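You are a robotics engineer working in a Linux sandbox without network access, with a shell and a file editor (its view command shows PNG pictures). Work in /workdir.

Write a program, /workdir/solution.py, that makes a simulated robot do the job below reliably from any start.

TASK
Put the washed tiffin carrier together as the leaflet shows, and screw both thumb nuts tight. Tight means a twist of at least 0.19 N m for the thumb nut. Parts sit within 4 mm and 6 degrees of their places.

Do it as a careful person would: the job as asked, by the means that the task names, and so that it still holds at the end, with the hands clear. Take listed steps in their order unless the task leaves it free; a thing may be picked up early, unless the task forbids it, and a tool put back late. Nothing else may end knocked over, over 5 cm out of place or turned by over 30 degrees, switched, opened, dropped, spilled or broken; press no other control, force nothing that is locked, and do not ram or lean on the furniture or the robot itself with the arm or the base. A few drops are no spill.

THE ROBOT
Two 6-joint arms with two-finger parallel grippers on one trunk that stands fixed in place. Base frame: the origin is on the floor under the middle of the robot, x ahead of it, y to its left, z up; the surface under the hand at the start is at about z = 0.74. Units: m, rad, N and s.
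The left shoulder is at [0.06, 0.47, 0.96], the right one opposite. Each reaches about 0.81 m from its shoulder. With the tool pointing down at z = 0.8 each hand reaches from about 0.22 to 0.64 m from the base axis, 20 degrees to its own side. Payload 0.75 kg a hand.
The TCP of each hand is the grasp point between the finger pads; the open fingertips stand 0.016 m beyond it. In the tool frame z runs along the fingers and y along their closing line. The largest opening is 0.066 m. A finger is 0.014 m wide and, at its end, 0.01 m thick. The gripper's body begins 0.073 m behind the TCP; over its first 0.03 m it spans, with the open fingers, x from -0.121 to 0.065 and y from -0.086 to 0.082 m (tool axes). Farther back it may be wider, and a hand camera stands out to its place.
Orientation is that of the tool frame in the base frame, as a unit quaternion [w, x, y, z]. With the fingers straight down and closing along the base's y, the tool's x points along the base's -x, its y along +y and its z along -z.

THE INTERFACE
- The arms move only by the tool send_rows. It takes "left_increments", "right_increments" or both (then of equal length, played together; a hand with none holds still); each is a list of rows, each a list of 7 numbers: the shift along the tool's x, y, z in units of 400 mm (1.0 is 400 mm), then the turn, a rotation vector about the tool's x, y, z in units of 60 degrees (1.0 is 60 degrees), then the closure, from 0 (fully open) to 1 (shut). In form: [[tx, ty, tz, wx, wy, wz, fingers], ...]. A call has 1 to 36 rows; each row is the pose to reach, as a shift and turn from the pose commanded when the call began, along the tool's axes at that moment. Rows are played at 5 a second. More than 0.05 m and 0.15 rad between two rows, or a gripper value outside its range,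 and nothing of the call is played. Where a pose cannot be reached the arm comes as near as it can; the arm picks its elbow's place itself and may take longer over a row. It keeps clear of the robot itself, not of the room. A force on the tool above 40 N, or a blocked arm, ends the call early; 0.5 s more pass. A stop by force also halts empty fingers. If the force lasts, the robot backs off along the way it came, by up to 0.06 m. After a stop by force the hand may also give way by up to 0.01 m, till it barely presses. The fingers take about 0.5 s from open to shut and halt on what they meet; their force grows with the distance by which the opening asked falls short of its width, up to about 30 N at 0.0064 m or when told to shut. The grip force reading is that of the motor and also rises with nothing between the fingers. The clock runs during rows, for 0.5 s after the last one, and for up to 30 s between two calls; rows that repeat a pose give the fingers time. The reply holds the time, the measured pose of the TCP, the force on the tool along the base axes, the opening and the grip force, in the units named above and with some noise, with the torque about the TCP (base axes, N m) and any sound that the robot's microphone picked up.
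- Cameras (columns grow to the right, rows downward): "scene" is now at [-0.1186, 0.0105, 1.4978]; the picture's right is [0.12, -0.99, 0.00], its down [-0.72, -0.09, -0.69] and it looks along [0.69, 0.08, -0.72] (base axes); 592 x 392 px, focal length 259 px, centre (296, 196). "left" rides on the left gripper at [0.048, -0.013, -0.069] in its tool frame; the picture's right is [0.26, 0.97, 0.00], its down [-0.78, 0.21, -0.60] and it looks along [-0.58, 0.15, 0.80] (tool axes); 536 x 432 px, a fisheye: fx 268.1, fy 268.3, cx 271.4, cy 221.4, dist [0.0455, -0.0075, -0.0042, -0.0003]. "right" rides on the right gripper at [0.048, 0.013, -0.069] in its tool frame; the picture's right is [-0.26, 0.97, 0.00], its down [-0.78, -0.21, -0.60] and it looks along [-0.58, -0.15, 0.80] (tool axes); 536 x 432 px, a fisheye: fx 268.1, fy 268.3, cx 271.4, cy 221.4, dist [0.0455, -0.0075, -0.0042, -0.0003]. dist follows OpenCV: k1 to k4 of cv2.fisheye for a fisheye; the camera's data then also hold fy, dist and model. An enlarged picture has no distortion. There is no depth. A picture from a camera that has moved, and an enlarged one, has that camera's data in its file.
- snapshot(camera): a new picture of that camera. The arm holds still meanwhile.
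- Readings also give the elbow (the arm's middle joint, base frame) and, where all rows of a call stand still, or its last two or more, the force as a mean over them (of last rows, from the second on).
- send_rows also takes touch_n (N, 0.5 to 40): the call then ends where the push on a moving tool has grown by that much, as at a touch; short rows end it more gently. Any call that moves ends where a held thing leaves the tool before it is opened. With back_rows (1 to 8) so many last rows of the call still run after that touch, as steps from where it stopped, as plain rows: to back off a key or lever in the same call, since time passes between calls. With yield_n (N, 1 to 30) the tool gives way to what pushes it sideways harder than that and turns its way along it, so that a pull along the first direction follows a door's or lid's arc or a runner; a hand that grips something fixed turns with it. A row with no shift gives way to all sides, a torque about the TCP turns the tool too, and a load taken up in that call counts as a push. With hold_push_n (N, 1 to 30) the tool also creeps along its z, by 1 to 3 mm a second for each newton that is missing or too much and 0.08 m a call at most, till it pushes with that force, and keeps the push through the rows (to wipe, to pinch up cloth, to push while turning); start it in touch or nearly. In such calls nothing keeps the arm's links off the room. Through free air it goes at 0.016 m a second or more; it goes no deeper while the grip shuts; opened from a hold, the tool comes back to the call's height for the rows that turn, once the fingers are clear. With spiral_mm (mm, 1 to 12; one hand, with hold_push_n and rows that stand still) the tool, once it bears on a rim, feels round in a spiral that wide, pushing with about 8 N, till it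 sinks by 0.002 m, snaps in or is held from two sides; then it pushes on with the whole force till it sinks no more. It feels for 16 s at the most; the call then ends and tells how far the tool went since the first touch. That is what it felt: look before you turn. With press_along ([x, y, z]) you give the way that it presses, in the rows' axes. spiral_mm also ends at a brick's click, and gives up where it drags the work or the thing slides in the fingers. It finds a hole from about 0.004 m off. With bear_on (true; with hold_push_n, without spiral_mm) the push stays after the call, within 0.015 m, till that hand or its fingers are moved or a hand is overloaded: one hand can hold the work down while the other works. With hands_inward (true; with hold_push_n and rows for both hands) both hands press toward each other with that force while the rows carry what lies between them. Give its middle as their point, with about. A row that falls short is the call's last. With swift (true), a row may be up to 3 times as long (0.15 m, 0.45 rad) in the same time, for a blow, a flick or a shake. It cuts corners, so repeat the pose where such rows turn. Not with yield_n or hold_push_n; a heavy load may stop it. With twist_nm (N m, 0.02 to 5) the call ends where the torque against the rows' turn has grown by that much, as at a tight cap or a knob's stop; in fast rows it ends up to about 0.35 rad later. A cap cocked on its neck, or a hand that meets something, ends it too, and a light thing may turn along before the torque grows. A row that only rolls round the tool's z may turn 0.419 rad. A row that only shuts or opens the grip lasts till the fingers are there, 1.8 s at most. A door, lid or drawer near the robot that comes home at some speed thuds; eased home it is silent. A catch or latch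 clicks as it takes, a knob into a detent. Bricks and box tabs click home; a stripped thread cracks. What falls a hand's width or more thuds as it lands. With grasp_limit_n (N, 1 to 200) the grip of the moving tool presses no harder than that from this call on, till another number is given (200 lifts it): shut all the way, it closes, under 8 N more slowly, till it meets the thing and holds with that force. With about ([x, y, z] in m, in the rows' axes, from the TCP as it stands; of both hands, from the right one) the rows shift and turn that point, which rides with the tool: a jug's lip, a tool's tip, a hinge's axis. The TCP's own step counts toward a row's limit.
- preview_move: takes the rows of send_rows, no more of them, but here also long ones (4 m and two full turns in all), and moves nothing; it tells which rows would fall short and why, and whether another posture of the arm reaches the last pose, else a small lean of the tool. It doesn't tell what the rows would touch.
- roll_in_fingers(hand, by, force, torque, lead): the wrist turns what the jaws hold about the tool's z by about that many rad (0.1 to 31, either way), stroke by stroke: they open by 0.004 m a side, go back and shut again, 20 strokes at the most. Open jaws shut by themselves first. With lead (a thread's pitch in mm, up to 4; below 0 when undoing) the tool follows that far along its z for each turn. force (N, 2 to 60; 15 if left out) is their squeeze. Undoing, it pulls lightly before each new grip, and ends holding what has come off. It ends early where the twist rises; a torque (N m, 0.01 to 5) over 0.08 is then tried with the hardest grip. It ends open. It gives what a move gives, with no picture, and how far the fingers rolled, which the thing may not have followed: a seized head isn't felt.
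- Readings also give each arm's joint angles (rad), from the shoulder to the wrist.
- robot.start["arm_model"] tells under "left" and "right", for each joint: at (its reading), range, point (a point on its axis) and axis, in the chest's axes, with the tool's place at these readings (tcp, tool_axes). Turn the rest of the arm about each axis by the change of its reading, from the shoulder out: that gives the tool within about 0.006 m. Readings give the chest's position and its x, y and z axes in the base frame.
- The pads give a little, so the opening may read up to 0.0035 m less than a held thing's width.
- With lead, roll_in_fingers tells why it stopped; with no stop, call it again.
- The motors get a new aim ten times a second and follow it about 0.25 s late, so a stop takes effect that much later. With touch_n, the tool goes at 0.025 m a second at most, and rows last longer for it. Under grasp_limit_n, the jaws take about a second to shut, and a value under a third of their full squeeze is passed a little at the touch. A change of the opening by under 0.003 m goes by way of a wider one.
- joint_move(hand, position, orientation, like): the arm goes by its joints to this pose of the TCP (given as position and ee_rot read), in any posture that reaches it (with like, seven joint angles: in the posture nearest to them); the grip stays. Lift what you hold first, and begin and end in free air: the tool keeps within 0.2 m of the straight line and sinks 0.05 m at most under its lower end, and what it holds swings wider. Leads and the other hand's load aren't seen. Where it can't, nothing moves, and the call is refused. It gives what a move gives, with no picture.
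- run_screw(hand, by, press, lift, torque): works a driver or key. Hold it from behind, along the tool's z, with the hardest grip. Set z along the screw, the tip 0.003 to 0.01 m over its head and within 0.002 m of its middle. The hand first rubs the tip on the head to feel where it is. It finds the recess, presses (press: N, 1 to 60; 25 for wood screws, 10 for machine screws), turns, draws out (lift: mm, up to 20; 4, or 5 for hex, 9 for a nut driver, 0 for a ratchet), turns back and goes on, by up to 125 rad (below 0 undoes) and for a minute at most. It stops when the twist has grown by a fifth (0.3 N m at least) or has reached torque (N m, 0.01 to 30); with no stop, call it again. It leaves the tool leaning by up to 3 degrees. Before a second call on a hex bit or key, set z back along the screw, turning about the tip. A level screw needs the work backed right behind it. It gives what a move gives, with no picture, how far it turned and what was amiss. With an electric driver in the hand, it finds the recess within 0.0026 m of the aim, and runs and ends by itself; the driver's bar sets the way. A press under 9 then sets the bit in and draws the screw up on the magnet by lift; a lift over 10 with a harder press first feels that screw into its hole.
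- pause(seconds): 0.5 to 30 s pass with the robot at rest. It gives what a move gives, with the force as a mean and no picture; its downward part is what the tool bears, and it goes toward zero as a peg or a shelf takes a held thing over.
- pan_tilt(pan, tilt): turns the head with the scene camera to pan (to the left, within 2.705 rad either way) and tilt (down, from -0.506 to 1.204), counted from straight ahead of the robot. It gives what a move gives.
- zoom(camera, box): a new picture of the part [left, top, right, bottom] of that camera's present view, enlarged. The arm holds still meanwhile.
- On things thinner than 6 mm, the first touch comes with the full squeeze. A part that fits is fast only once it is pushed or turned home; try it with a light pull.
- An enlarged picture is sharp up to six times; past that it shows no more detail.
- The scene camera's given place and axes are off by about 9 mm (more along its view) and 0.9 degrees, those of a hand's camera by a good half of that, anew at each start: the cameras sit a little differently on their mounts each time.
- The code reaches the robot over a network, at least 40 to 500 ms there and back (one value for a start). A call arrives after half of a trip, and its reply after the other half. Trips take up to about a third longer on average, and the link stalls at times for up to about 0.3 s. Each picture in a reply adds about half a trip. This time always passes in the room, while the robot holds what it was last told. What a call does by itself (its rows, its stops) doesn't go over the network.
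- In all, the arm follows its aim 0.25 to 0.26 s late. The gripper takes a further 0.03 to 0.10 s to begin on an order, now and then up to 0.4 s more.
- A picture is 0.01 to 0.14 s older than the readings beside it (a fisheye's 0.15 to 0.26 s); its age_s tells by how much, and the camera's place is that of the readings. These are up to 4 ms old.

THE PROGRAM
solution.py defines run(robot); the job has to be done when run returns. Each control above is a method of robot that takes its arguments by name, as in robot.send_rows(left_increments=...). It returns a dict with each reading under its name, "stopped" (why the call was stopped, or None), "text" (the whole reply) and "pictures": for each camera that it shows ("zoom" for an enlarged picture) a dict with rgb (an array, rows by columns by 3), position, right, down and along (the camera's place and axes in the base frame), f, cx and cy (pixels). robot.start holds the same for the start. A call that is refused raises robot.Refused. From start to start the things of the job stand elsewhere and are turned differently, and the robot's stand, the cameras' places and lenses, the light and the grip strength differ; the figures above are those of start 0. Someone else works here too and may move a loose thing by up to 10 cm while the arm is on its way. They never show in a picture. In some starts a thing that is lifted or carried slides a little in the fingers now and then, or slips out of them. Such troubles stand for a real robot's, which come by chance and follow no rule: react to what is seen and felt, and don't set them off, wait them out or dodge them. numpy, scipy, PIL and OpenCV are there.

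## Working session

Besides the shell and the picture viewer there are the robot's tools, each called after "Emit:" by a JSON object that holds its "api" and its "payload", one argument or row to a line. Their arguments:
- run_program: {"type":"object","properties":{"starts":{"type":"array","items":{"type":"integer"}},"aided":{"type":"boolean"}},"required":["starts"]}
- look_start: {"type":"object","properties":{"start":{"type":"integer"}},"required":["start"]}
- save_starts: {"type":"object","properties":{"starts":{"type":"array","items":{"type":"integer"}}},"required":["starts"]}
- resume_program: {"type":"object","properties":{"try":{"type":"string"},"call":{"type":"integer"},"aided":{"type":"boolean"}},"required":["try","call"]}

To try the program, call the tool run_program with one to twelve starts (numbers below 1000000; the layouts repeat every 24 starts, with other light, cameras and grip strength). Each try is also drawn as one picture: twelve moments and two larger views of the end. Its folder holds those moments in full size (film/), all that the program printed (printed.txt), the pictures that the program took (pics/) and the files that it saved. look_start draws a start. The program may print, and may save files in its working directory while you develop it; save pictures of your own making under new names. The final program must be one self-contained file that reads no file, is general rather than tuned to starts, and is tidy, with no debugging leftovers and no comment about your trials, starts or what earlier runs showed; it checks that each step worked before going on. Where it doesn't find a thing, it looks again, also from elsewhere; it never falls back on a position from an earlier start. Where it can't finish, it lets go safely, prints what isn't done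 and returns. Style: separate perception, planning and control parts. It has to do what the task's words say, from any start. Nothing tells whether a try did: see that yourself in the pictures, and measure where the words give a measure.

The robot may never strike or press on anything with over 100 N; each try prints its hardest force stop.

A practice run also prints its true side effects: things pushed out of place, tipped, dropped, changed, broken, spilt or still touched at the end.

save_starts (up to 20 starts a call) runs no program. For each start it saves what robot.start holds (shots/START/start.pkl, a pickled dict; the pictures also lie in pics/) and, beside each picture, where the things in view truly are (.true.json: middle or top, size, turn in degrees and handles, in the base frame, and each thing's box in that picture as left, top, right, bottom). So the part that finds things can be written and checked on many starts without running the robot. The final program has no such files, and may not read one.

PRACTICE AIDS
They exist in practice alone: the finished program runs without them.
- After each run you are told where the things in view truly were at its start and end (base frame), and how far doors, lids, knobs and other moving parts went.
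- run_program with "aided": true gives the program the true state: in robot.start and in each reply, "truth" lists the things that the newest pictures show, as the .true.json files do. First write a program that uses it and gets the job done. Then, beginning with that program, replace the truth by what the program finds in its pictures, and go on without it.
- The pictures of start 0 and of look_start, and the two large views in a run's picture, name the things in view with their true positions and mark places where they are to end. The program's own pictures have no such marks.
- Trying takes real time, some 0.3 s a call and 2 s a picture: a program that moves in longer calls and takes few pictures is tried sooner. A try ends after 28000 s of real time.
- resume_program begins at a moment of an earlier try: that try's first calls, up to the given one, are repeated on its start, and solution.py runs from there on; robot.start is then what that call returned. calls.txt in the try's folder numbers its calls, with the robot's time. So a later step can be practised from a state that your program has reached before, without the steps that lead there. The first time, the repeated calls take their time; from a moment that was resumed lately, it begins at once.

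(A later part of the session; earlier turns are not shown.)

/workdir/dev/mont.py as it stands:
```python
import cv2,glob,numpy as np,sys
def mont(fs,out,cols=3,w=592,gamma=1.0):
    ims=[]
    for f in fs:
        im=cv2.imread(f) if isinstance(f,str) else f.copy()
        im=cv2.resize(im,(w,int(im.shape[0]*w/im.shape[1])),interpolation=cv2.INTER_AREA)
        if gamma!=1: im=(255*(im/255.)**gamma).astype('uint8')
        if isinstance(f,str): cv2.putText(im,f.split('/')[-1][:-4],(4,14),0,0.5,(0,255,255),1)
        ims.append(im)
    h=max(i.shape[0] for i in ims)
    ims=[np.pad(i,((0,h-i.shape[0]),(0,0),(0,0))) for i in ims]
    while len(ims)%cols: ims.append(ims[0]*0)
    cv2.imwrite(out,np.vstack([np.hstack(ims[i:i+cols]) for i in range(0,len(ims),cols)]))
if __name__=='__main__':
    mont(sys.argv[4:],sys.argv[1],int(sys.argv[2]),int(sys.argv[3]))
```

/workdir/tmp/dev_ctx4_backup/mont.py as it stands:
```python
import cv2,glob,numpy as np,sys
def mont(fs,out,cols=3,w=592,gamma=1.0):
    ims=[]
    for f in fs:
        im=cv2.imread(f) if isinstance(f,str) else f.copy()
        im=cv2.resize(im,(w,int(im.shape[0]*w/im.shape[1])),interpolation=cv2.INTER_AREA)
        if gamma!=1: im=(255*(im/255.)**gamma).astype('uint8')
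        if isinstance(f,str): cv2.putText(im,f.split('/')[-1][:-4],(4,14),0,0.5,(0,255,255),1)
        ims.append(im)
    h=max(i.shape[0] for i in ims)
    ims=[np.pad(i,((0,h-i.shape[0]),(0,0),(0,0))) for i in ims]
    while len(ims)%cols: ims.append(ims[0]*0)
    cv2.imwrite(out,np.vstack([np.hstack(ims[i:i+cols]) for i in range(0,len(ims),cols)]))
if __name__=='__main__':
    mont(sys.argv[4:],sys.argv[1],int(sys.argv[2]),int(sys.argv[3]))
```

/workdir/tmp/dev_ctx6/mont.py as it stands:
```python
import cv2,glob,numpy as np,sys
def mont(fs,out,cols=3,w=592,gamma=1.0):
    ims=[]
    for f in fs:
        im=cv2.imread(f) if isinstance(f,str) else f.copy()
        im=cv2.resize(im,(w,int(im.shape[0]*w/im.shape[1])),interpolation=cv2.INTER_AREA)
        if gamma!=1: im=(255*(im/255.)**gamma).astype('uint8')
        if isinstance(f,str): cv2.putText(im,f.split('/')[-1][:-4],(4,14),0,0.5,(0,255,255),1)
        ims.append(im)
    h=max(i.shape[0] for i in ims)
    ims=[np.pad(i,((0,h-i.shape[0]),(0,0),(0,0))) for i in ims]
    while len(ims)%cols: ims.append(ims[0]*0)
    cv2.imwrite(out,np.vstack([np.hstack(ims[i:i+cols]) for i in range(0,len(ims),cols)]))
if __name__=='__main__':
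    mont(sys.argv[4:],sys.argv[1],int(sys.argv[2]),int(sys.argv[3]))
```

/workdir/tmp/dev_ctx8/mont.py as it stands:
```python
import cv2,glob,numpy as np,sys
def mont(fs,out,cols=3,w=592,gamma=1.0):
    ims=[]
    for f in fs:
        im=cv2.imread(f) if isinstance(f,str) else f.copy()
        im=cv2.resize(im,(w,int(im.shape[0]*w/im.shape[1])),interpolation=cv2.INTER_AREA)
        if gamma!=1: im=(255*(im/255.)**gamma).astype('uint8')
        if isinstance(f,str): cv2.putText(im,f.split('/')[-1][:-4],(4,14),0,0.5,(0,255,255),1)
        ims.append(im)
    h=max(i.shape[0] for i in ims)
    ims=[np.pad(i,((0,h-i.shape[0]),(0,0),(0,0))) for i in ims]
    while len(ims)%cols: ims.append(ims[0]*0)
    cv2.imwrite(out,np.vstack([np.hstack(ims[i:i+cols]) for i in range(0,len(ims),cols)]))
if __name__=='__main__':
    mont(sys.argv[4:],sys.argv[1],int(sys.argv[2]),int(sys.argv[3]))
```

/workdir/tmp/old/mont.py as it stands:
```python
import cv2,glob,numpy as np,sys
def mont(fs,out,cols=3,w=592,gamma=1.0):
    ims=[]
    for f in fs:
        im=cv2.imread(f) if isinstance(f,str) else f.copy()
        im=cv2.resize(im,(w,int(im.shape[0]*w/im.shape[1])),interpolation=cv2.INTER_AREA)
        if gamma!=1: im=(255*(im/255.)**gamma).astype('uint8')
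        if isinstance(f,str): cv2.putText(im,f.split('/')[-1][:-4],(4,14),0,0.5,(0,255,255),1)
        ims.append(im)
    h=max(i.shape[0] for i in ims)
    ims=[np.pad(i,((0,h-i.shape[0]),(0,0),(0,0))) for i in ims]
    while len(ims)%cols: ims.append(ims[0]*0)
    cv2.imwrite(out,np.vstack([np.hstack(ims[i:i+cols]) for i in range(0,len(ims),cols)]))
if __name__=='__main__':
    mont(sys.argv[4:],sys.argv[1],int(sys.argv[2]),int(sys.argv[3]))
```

View /workdir/runs/040_start153/film.png

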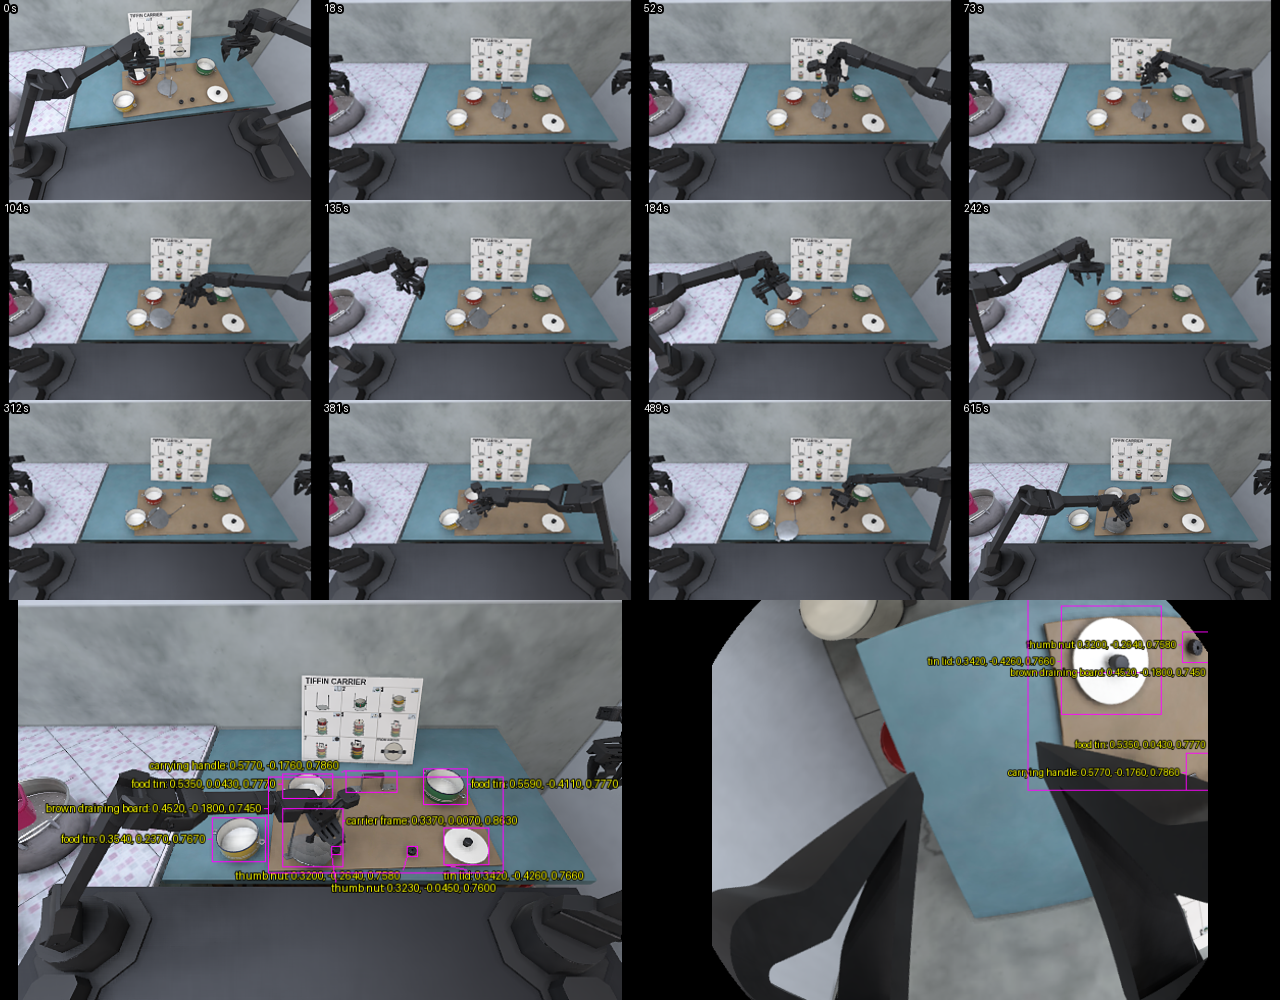

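```bash
cd /workdir/runs; for s in 147 155 159; do grep checkpoint 040_start$s/log.txt | awk '{printf "%s %s cpu%s | ", $2,$5,$7}'; echo; done; grep checkpoint 039_start120/log.txt | awk '{printf "%s %s cpu%s | ", $2,$5,$7}'; echo; ls -la --time-style=full-iso 039_*/log.txt | awk '{print $7,$9}'; nproc; free -m; ps aux --sort=-%cpu | head -5; cd ../tmp; python ../dev/mont.py m.png 3 620 ../runs/040_start153/ov/*0{22,23,24,25,26,27}* 2>&1 | tail -1; ls ../runs/040_start153/ov | sed -n 20,30p
```

```text
#36 03:32:58 cpu21 | #36 03:33:10 cpu33 | #74 03:36:17 cpu60 | #111 03:38:28 cpu79 | #164 03:42:34 cpu115 | #202 03:46:01 cpu141 | #234 03:48:23 cpu162 | #266 03:50:45 cpu181 | #298 03:53:07 cpu201 | #378 04:01:03 cpu243 | #488 04:11:42 cpu296 | #518 04:13:37 cpu304 | #548 04:15:22 cpu312 | #578 04:17:32 cpu321 | 
#43 03:33:30 cpu23 | #43 03:33:38 cpu31 | #61 03:35:11 cpu47 | #123 03:38:43 cpu86 | #160 03:41:39 cpu110 | #192 03:44:18 cpu130 | #225 03:46:53 cpu151 | #258 03:49:31 cpu170 | #290 03:51:48 cpu188 | #380 04:00:49 cpu240 | #548 04:17:20 cpu335 | #580 04:20:15 cpu343 | #615 04:23:12 cpu353 | #645 04:25:11 cpu361 | 
#41 03:34:08 cpu23 | #41 03:34:19 cpu33 | #80 03:37:10 cpu69 | #80 03:37:24 cpu83 | #117 03:40:24 cpu112 | #168 03:44:28 cpu140 | #226 03:49:19 cpu180 | #258 03:51:53 cpu197 | #291 03:54:49 cpu220 | #323 03:57:33 cpu241 | #355 03:59:59 cpu263 | #437 04:07:40 cpu304 | #550 04:19:00 cpu354 | #579 04:21:25 cpu362 | #612 04:24:23 cpu370 | #644 04:26:35 cpu379 | 
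#41 02:05:26 cpu30 | #57 02:07:50 cpu50 | #89 02:10:54 cpu75 | #122 02:14:02 cpu101 | #164 02:18:47 cpu139 | #185 02:20:18 cpu148 | #216 02:23:23 cpu173 | #248 02:26:23 cpu197 | #327 02:34:34 cpu247 | #435 02:45:13 cpu311 | #467 02:48:06 cpu321 | #497 02:50:14 cpu330 | #527 02:52:03 cpu339 | 
02:53:50.845875797 039_start120/log.txt
02:41:52.319212220 039_start123/log.txt
03:04:48.807613315 039_start126/log.txt
02:54:24.965823241 039_start129/log.txt
02:47:52.665840859 039_start131/log.txt
03:02:03.951970854 039_start132/log.txt
02:53:38.639106604 039_start133/log.txt
02:58:07.014632619 039_start134/log.txt
02:57:05.159161925 039_start136/log.txt
02:57:45.207963064 039_start137/log.txt
02:56:54.567583968 039_start138/log.txt
03:03:26.750814791 039_start143/log.txt
2
               total        used        free      shared  buff/cache   available
Mem:            3987         433        2813          13        1020        3554
Swap:              0           0           0
USER       PID %CPU %MEM    VSZ   RSS TTY      STAT START   TIME COMMAND
root      7198  0.8  0.0      0     0 ?        I    Dec21   2:30 [kdamond.0]
root         1  0.6  0.3  70140 14820 ?        S<Ll Dec21   5:02 /process_api --firecracker-init --addr 0.0.0.0:2024 --max-ws-buffer-size 32768 --block-local-connections --log-vsock-port 5002 --control-vsock-port 5001 --listen-vsock-port 2024 --tcp-readiness-only --auth-required
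root      9872  0.0  0.0      0     0 ?        I    04:30   0:00 [kworker/1:2-virtio_vsock]
020_obs.jpg
021_obs.jpg
022_obs.jpg
023_obs.jpg
024_obs.jpg
025_obs.jpg
026_obs.jpg
027_obs.jpg
028_obs.jpg
029_obs.jpg
030_found.jpg
```

```bash
cd /workdir/runs; grep -v "mount\|picture\|lugs" 040_start154/log.txt | cut -c1-190 | awk '/===== nut/{n++} NR<22 || /nut/ || /TROUBLE/' | grep -v "plan\|stack\|at nut\|truth thumb nut \[0.34" | head -90
```

```text
  15.1 #10    likely tin [(0.79, 0), (0.82, 0), (0.78, 0), (0.47, 1), (0.42, 0), (0.55, 1)]
  15.1 #11   tin sweep 0.00 fit 0.82 [ 0.538 -0.387  0.751] 0
  15.1 #12   tin sweep 0.00 fit 0.80 [0.55  0.123 0.751] 0
  15.1 #13   tin sweep 0.00 fit 0.80 [0.342 0.178 0.751] 0
  15.1 #13    likely lid [(0.86, 1), (0.52, 3)]
  15.1 #14   lid sweep 0.00 fit 0.86 [ 0.331 -0.391  0.751] 0
  15.1 #14    likely frame [(0.82, 1), (0.46, 1)]
  15.1 #15   frame sweep 0.00 fit 0.82 [ 0.398 -0.127  0.751] 0
  15.1 #17    likely tin [(0.81, 0), (0.79, 0), (0.78, 0), (0.42, 0), (0.39, 0)]
  15.1 #18   tin sweep 0.00 fit 0.81 [ 0.536 -0.387  0.751] 0
  15.1 #19   tin sweep 0.00 fit 0.80 [0.549 0.122 0.75 ] 0
  15.1 #20   tin sweep 0.00 fit 0.80 [0.341 0.177 0.751] 0
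  15.1 #20    likely lid [(0.86, 1), (0.51, 3)]
  15.1 #21   lid sweep 0.00 fit 0.86 [ 0.33  -0.392  0.75 ] 0
  15.1 #21    likely frame [(0.82, 0), (0.55, 2)]
  15.1 #22   frame sweep 0.00 fit 0.82 [ 0.397 -0.128  0.751] 0
  15.1 #22    likely handle [(0.72, 1), (0.44, 0), (0.6, 89), (0.61, 93)]
  15.1 #23   handle sweep 0.00 fit 0.65 [ 0.562 -0.105  0.749] 1
  15.1 #23    likely nut [(0.85, 0), (np.float32(0.37), 50)]
  15.1 #24   nut sweep 0.00 fit 0.84 [ 0.36 -0.28  0.75] 0
  38.2 #26 obs left surprise   11.1    3.6    2.9 |  2.22  -0.01   1.88 fit 0.78 of 853 []
  38.2 #27    likely nut [(0.72, 45), (np.float32(0.38), 100), (0.59, 90), (np.float32(0.43), 99)]
  38.2 #28   nut sweep 0.00 fit 0.68 [ 0.195 -0.012  0.745] 45
  74.2 #40 nut 0.40 [ 0.198 -0.011  0.74 ] [0. 0. 1.]
  74.2 #41    likely nut [(0.59, 90), (np.float32(0.56), 90), (0.59, 90), (np.float32(0.59), 90)]
  74.2 #42   nut sweep 0.00 fit 0.52 [0.202 0.04  0.753] 90
  74.2 #43   nut sweep 0.00 fit 0.53 [ 0.202 -0.006  0.753] 90
  74.2 #44   nut sweep 0.00 fit 0.56 [0.184 0.106 0.751] 89
  74.2 #45   nut sweep 0.00 fit 0.56 [0.202 0.076 0.753] 90
 492.7 #248 ===== nut
 512.8 #254 nut 0.78 [ 0.36  -0.281  0.75 ] [0. 0. 1.]
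 712.0 #329 TROUBLE a nut was not found
 728.1 #335 on frame nut (0.2894713197646941, 85) (array([-0.00592769,  0.00102341, -0.00240265]), 0.07603298593579542)
 728.1 #335    likely nut [(np.float32(0.32), 45), (np.float32(0.64), 59), (np.float32(0.35), 45), (np.float32(0.24), 45)]
 728.1 #336   nut sweep 0.00 fit 0.49 [ 0.224 -0.281  0.746] 62
 737.1 #339    likely nut [(0.69, 90), (np.float32(0.49), 90), (0.5, 90), (np.float32(0.46), 94)]
 737.1 #340   nut sweep 0.00 fit 0.58 [ 0.187 -0.016  0.753] 91
 744.2 #341 TROUBLE no hand can get near the nut
 744.2 #344 TROUBLE no hand can get near the nut
 744.2 #347 TROUBLE no hand can get near the nut
 744.2 #350 TROUBLE no hand can get near the nut
 744.2 #353 TROUBLE no hand can get near the nut
 744.2 #356 TROUBLE no hand can get near the nut
```

```bash
cd /workdir/runs; grep -v "mount\|lugs" 040_start167/log.txt | cut -c1-190 | awk '/TROUBLE/{t++} t>=2' | grep -v "plan\|stack\|at nut\|truth thumb nut \[0.36\|obs\|truth carrier\|likely [tlhf]\|tin sweep\|lid sweep\|handle sweep" | grep -n "nut\|TROUBLE" | head -70
```

```text
1: 570.3 #260 TROUBLE the tin does not sit right
8: 585.0 #269    likely nut [(0.85, 0), (np.float32(0.36), 45), (np.float32(-0.09), 90)]
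9: 585.0 #270   nut sweep 0.00 fit 0.83 [ 0.237 -0.121  0.75 ] 0
13: 600.0 #273    likely nut [(np.float32(0.62), 45), (np.float32(-0.08), 90), (np.float32(0.68), 90), (np.float32(0.23), 63)]
14: 600.0 #274   nut sweep 0.00 fit 0.42 [0.172 0.152 0.753] 91
16: 600.0 #275   nut sweep 0.00 fit 0.49 [ 0.174 -0.012  0.745] 45
19: 610.2 #279    likely nut [(np.float32(0.77), 90), (np.float32(0.64), 97), (0.49, 90), (np.float32(-0.09), 45)]
20: 610.2 #280   nut sweep 0.00 fit 0.35 [0.171 0.106 0.753] 91
22: 610.2 #281   nut sweep 0.00 fit 0.33 [ 0.222 -0.336  0.753] 96
24: 610.2 #282   nut sweep 0.00 fit 0.39 [ 0.173 -0.149  0.753] 91
27: 623.9 #286    likely nut [(0.55, 90), (np.float32(0.5), 96), (np.float32(0.43), 98), (0.54, 90)]
28: 623.9 #287   nut sweep 0.00 fit 0.48 [0.165 0.055 0.753] 90
30: 623.9 #288   nut sweep 0.00 fit 0.54 [0.175 0.118 0.753] 90
32: 623.9 #289   nut sweep 0.00 fit 0.38 [0.475 0.242 0.752] 96
34: 623.9 #290   nut sweep 0.00 fit 0.43 [0.527 0.245 0.753] 96
37: 638.0 #294    likely nut [(np.float32(0.47), 90), (0.59, 90), (0.67, 90), (np.float32(0.46), 45)]
38: 638.0 #295   nut sweep 0.00 fit 0.50 [ 0.168 -0.058  0.753] 90
40: 638.0 #296   nut sweep 0.00 fit 0.49 [ 0.18  -0.119  0.753] 90
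42: 638.0 #297   nut sweep 0.00 fit 0.47 [0.177 0.063 0.745] 45
45: 653.1 #301    likely nut [(np.float32(-0.09), 90), (np.float32(-0.09), 90), (np.float32(0.56), 99), (0.85, 90)]
46: 653.1 #302   nut sweep 0.00 fit 0.82 [0.178 0.106 0.753] 90
49: 667.2 #307 nut 0.78 [ 0.237 -0.122  0.75 ] [0. 0. 1.]
50: 667.2 #307    truth thumb nut [0.24, -0.126, 0.758] -134.0 0 [0.75, 0.767]
53: 680.5 #312 nut 0.46 [0.188 0.11  0.752] [-1.   -0.01  0.01]
55: 680.5 #313    likely nut [(np.float32(0.41), 89), (np.float32(0.65), 90), (0.6, 90), (np.float32(0.43), 90)]
56: 680.5 #314   nut sweep 0.00 fit 0.62 [0.17  0.25  0.752] 90
203: 958.8 #457 ===== nut
206: 978.0 #463 nut 0.80 [ 0.237 -0.121  0.75 ] [0. 0. 1.]
207: 978.0 #463    truth thumb nut [0.24, -0.126, 0.758] -134.0 0 [0.75, 0.767]
214: 986.6 #468    truth thumb nut [0.239, -0.13, 0.798] -134.0 0 [0.789, 0.806]
286:1201.7 #560 ===== nut
289:1217.7 #566 nut 0.33 [0.173 0.257 0.752] [ 1.   -0.03 -0.01]
291:1217.7 #567    likely nut [(np.float32(0.45), 45), (np.float32(0.44), 90), (np.float32(0.44), 90), (0.38, 91)]
292:1217.7 #568   nut sweep 0.00 fit 0.47 [0.176 0.35  0.745] 46
294:1217.7 #569   nut sweep 0.00 fit 0.54 [0.176 0.241 0.752] 91
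296:1217.7 #570   nut sweep 0.00 fit 0.47 [0.163 0.285 0.753] 89
298:1217.7 #570 TROUBLE the nut is not where it was
301:1228.0 #575 on frame nut (0.31532543729655194, 87) (array([-0.00609654,  0.00235858, -0.00371938]), 0.0412817867291533)
302:1228.0 #575    likely nut [(np.float32(-0.09), 90), (np.float32(0.4), 45), (np.float32(0.43), 90), (np.float32(0.26), 45)]
303:1228.0 #576   nut sweep 0.00 fit 0.33 [ 0.69  -0.214  0.753] 90
305:1228.0 #577   nut sweep 0.00 fit 0.39 [0.563 0.016 0.763] 90
309:1235.3 #580    likely nut [(np.float32(0.58), 90), (np.float32(0.58), 91), (np.float32(-0.07), 0), (np.float32(0.31), 40)]
310:1235.3 #581   nut sweep 0.00 fit 0.28 [ 0.164 -0.015  0.753] 90
312:1235.3 #582   nut sweep 0.00 fit 0.33 [0.174 0.157 0.753] 91
315:1245.4 #586    likely nut [(np.float32(0.62), 90), (0.58, 90), (np.float32(-0.09), 45), (np.float32(0.51), 90)]
316:1245.4 #587   nut sweep 0.00 fit 0.39 [0.171 0.1   0.753] 91
318:1245.4 #588   nut sweep 0.00 fit 0.43 [ 0.165 -0.143  0.753] 90
320:1245.4 #589   nut sweep 0.00 fit 0.36 [ 0.173 -0.04   0.753] 91
323:1257.6 #593    likely nut [(0.56, 90), (np.float32(0.39), 98), (np.float32(0.4), 96), (0.6, 90)]
324:1257.6 #594   nut sweep 0.00 fit 0.55 [0.177 0.117 0.753] 90
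326:1257.6 #595   nut sweep 0.00 fit 0.52 [0.167 0.055 0.753] 90
329:1271.0 #599    likely nut [(np.float32(-0.11), 90), (np.float32(0.48), 90), (0.57, 90), (np.float32(0.17), 90)]
330:1271.0 #600   nut sweep 0.00 fit 0.47 [ 0.169 -0.059  0.753] 90
332:1271.0 #601   nut sweep 0.00 fit 0.49 [ 0.18  -0.119  0.753] 90
335:1285.6 #605    likely nut [(np.float32(-0.09), 90), (np.float32(-0.09), 90), (np.float32(-0.09), 45), (0.58, 90)]
336:1285.6 #606   nut sweep 0.00 fit 0.49 [0.168 0.054 0.753] 90
339:1301.3 #610    likely nut [(np.float32(-0.09), 90), (np.float32(-0.09), 90), (np.float32(-0.09), 45), (0.63, 90)]
340:1301.3 #611   nut sweep 0.00 fit 0.70 [ 0.18  -0.111  0.753] 90
343:1318.2 #616 nut 0.20 [ 0.185 -0.121  0.745] [-0.49 -0.5   0.71]
345:1318.2 #617    likely nut [(0.48, 90), (np.float32(0.54), 90), (np.float32(0.43), 45), (np.float32(0.37), 100)]
346:1318.2 #618   nut sweep 0.00 fit 0.54 [ 0.18  -0.099  0.753] 89
348:1318.2 #619   nut sweep 0.00 fit 0.47 [ 0.166 -0.065  0.753] 89
350:1318.2 #620   nut sweep 0.00 fit 0.41 [ 0.178 -0.037  0.745] 47
352:1330.3 #621 TROUBLE a nut was not found
355:1330.3 #625 on frame nut (0.30703034115562466, 88) (array([-0.00608296,  0.00226318, -0.00335711]), 0.022056986691453458)
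356:1330.3 #625    likely nut [(np.float32(-0.09), 90), (np.float32(0.38), 45), (np.float32(0.29), 47), (np.float32(0.26), 45)]
359:1336.4 #628    likely nut [(np.float32(0.66), 45), (0.75, 90), (np.float32(0.14), 52), (np.float32(0.19), 45)]
360:1336.4 #629   nut sweep 0.00 fit 0.38 [0.172 0.152 0.753] 90
362:1336.4 #630   nut sweep 0.00 fit 0.48 [ 0.173 -0.014  0.745] 45
365:1346.7 #634    likely nut [(np.float32(0.74), 90), (0.56, 91), (np.float32(-0.09), 45), (np.float32(0.45), 96)]
```

View /workdir/tmp/m.png

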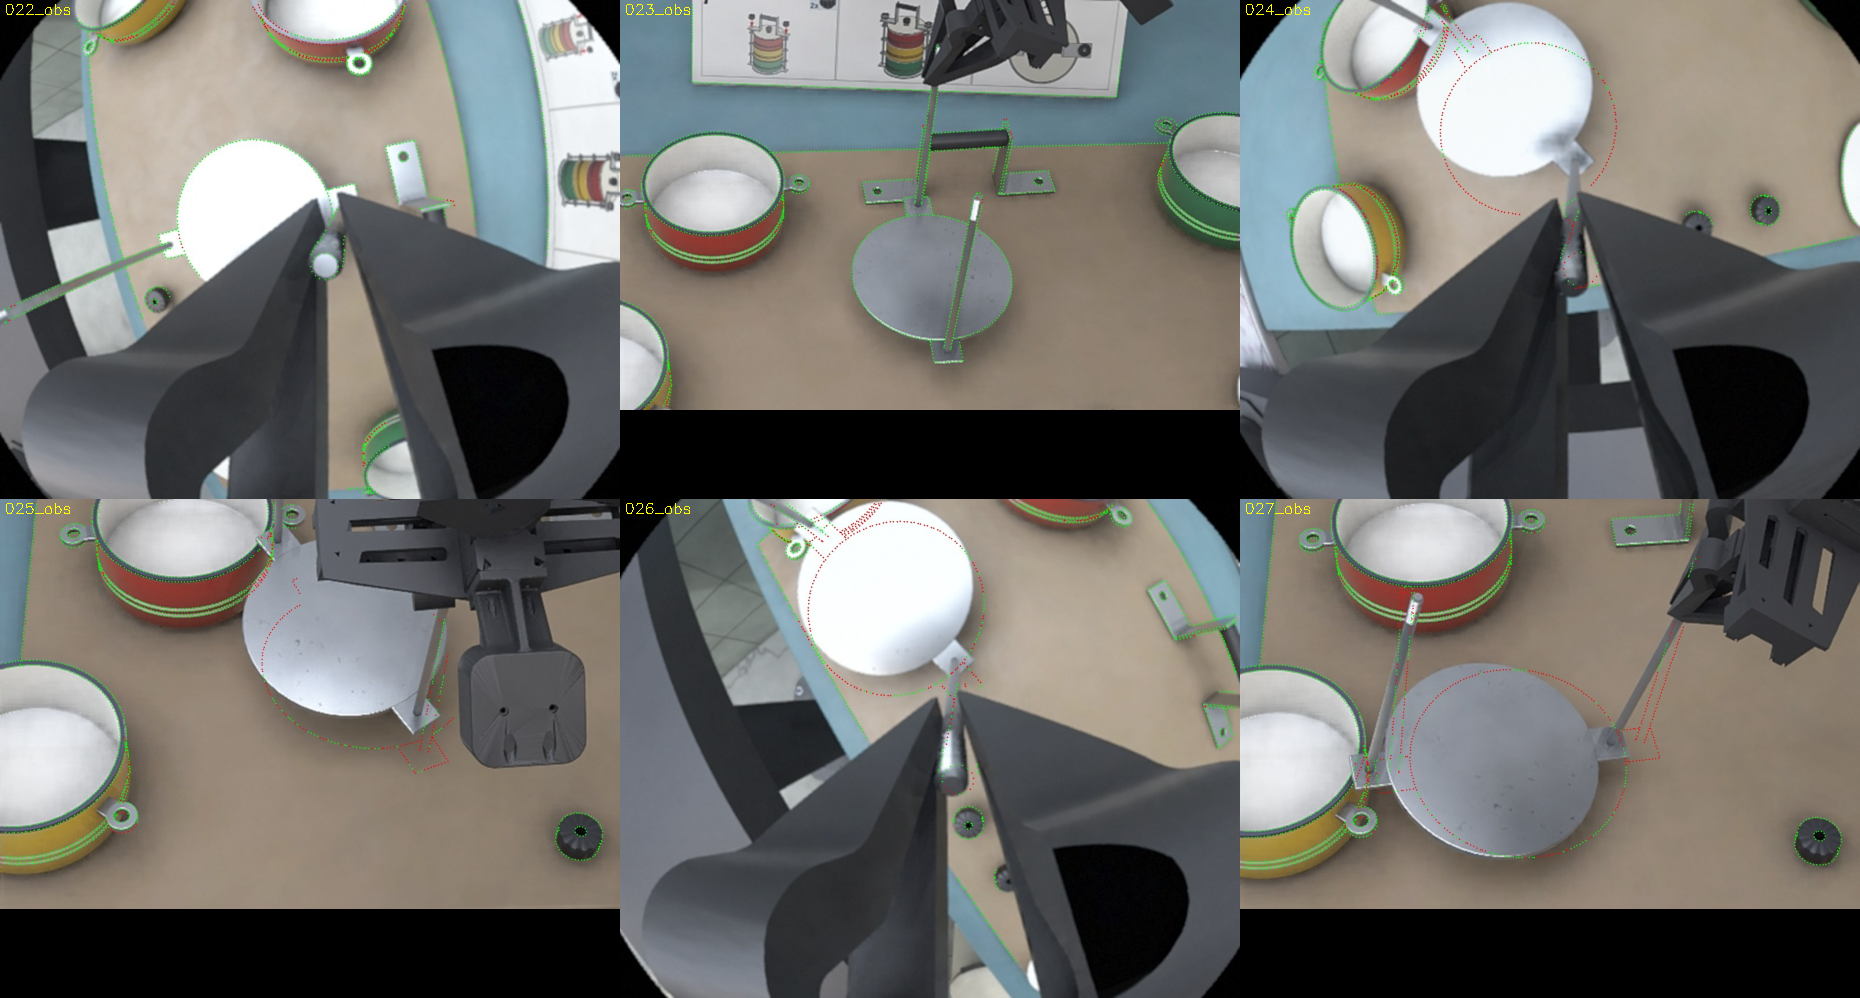

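```bash
cd /workdir/runs; grep -n "TROUBLE\|=====\|truth carrier\|frame sweep 0.00 fit 0.[6-9]\|frame sweep 0.00 fit 0.5[89]\|gripped" 040_start153/log.txt | cut -c1-170; echo; grep -n "aside\|put down\|TROUBLE\|nut sweep 0.00 fit 0.[678]\|truth thumb" 040_start167/log.txt | head -24 | cut -c1-170; grep -h -A3 "in hand" 03[589]*/log.txt 040*/log.txt | grep -c "truth carrier"; grep -h -B0 -A1 "put down" 03[589]*/log.txt 040*/log.txt | grep -B1 "truth carrier" | grep "put down" | awk '{print $5}' | sort | tr '\n' ' '
```

```text
25:  13.1 #15   frame sweep 0.00 fit 0.82 [ 0.441 -0.127  0.75 ] 0
47:  13.1 #22   frame sweep 0.00 fit 0.82 [ 0.44  -0.128  0.75 ] 0
67:  58.0 #36 ===== frame
82:  73.0 #41 gripped 0.0051 32.0    0.6   -1.3    1.3 | -0.19  -0.12   0.03
87:  75.3 #44    truth carrier frame [0.44, -0.135, 0.879] 4.0 1 [0.786, 0.971]
99: 113.2 #57    truth carrier frame [0.341, -0.028, 0.858] -68.0 27 [0.73, 0.986]
100: 113.2 #57 TROUBLE the frame did not stay where it was put
234: 287.1 #152   frame sweep 0.00 fit 0.65 [ 0.192 -0.08   0.741] 3
236: 293.4 #153 ===== frame
255: 293.4 #153 ===== aside nut
263: 320.0 #159 TROUBLE the right arm was stopped: stopped in row 6 (right hand): the force on the tool passed its limit at 45 N (the readings are from after the stop); t
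290: 325.4 #170 ===== frame
308: 325.4 #170 ===== aside nut
317: 368.8 #177 gripped 0.0242 32.5    1.5    0.4   -0.3 |  0.18  -0.03   0.14
324: 381.3 #181 TROUBLE the right arm was stopped: stopped in row 17 (right hand): the force on the tool passed its limit at 44 N (the readings are from after the stop); 
375: 406.4 #205 ===== frame
392: 406.4 #205 ===== aside nut
401: 449.4 #212 gripped 0.0257 32.3   -1.2   -1.3    0.1 | -0.27   0.09  -0.02
414: 470.3 #222 TROUBLE the right arm was stopped: stopped in row 12 (right hand): the force on the tool passed its limit at 40 N (the readings are from after the stop); 
465: 496.7 #246 ===== frame
482: 496.7 #246 ===== aside nut
491: 535.2 #253 gripped 0.0242 32.2    0.0    0.1   -0.2 | -0.16   0.02   0.09
506: 557.3 #264 TROUBLE the nut did not stay where it was put
535: 564.6 #274 ===== frame
549: 564.6 #274 ===== aside nut
572: 615.1 #292 gripped 0.0 25.4   24.0    5.4   24.6 | -1.34  -1.56   1.96
573: 615.1 #292 TROUBLE the fingers missed the nut
574: 615.1 #292 TROUBLE send_rows was refused: row 1 steps farther than a row can; nothing moved

53:  13.8 #24   nut sweep 0.00 fit 0.83 [ 0.237 -0.121  0.75 ] 0
55:  13.8 #25   nut sweep 0.00 fit 0.71 [ 0.213 -0.265  0.74 ] 0
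69:  67.2 #39    truth thumb nut [0.24, -0.126, 0.758] -134.0 0 [0.75, 0.767]
91:  75.9 #41 ===== aside nut
97: 100.6 #46    truth thumb nut [0.216, -0.27, 0.748] 143.0 0 [0.74, 0.757]
105: 109.1 #51    truth thumb nut [0.216, -0.27, 0.789] 143.0 1 [0.78, 0.798]
113: 129.6 #59 put down 0.83   -0.2    0.6    0.6 |  0.77  -0.17  -0.05
114: 129.6 #59    truth thumb nut [0.274, 0.005, 0.758] 83.0 0 [0.75, 0.767]
119: 146.5 #65    truth thumb nut [0.274, 0.005, 0.758] 83.0 0 [0.75, 0.767]
127: 155.2 #70    truth thumb nut [0.274, 0.003, 0.799] 83.0 0 [0.79, 0.807]
129: 166.0 #71 TROUBLE the left arm was stopped: stopped in row 34 (left hand): the held thing left the tool; the commanded pose is now the measured one
156: 171.5 #82   nut sweep 0.00 fit 0.83 [ 0.237 -0.121  0.75 ] 0
202: 241.8 #116   nut sweep 0.00 fit 0.60 [0.178 0.105 0.753] 90
207: 258.6 #121    truth thumb nut [0.24, -0.126, 0.758] -134.0 0 [0.75, 0.767]
253: 284.9 #132 ===== aside handle
272: 333.7 #148 put down 0.77   -2.6   -0.2   -1.2 |  0.90   0.32   2.40
291: 385.4 #165 put down 0.80   -1.6    0.8    1.0 |  0.14  -0.27  -0.26
310: 420.0 #181 put down 0.73    1.8    1.3    0.7 |  0.17  -0.41   0.24
330: 451.0 #197 put down 0.83   -2.3   -5.1    1.1 |  0.15  -0.13   1.34
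427: 570.3 #260 TROUBLE the tin does not sit right
446: 585.0 #270   nut sweep 0.00 fit 0.83 [ 0.237 -0.121  0.75 ] 0
488: 653.1 #302   nut sweep 0.00 fit 0.82 [0.178 0.106 0.753] 90
493: 667.2 #307    truth thumb nut [0.24, -0.126, 0.758] -134.0 0 [0.75, 0.767]
500: 680.5 #314   nut sweep 0.00 fit 0.62 [0.17  0.25  0.752] 90
43
0.24 0.30 0.36 0.67 0.78 0.81 0.82 0.82 0.82 0.82 0.82 0.82 0.83 0.83 0.83 0.83 0.83 0.83 0.83 0.83 0.83 0.83 0.83 0.84 0.84 0.84 0.84 0.84 0.84 0.84 0.84 0.84 0.84 0.84 0.84 0.84 0.84 0.84 0.84 0.84 0.84 0.85 0.85 
```

```bash
cd /workdir/runs; ls 040_start167/ov | grep survey; grep -n "likely nut" 040_start167/log.txt | tail -22 | cut -c1-150 | sed 's/np.float32//g' | head -8; cd ../tmp; python ../dev/mont.py m.png 1 1184 $(ls ../runs/040_start167/ov/*survey* | tail -1) $(ls ../runs/040_start154/ov/*survey* | sed -n 2p)
```

```text
016_survey.jpg
044_survey.jpg
143_survey.jpg
328_survey.jpg
353_survey.jpg
376_survey.jpg
401_survey.jpg
950:1346.7 #634    likely nut [((0.74), 90), (0.56, 91), ((-0.09), 45), ((0.45), 96)]
959:1358.5 #641    likely nut [(0.56, 90), ((0.38), 99), ((0.39), 97), (0.57, 90)]
966:1371.9 #647    likely nut [((0.47), 90), ((-0.11), 90), (0.59, 90), ((0.21), 90)]
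973:1386.4 #653    likely nut [((-0.09), 45), ((-0.09), 90), ((-0.09), 90), ((0.15), 41)]
976:1401.2 #657    likely nut [((-0.09), 90), ((-0.09), 90), (0.52, 90), (0.76, 90)]
983:1419.3 #664    likely nut [((0.41), 45), ((0.42), 97), ((-0.12), 90), ((-0.05), 90)]
993:1431.4 #671    likely nut [((-0.09), 90), ((0.39), 45), ((0.24), 45), ((0.32), 48)]
997:1437.6 #674    likely nut [((0.67), 45), ((0.65), 90), ((0.33), 48), ((0.25), 45)]
```

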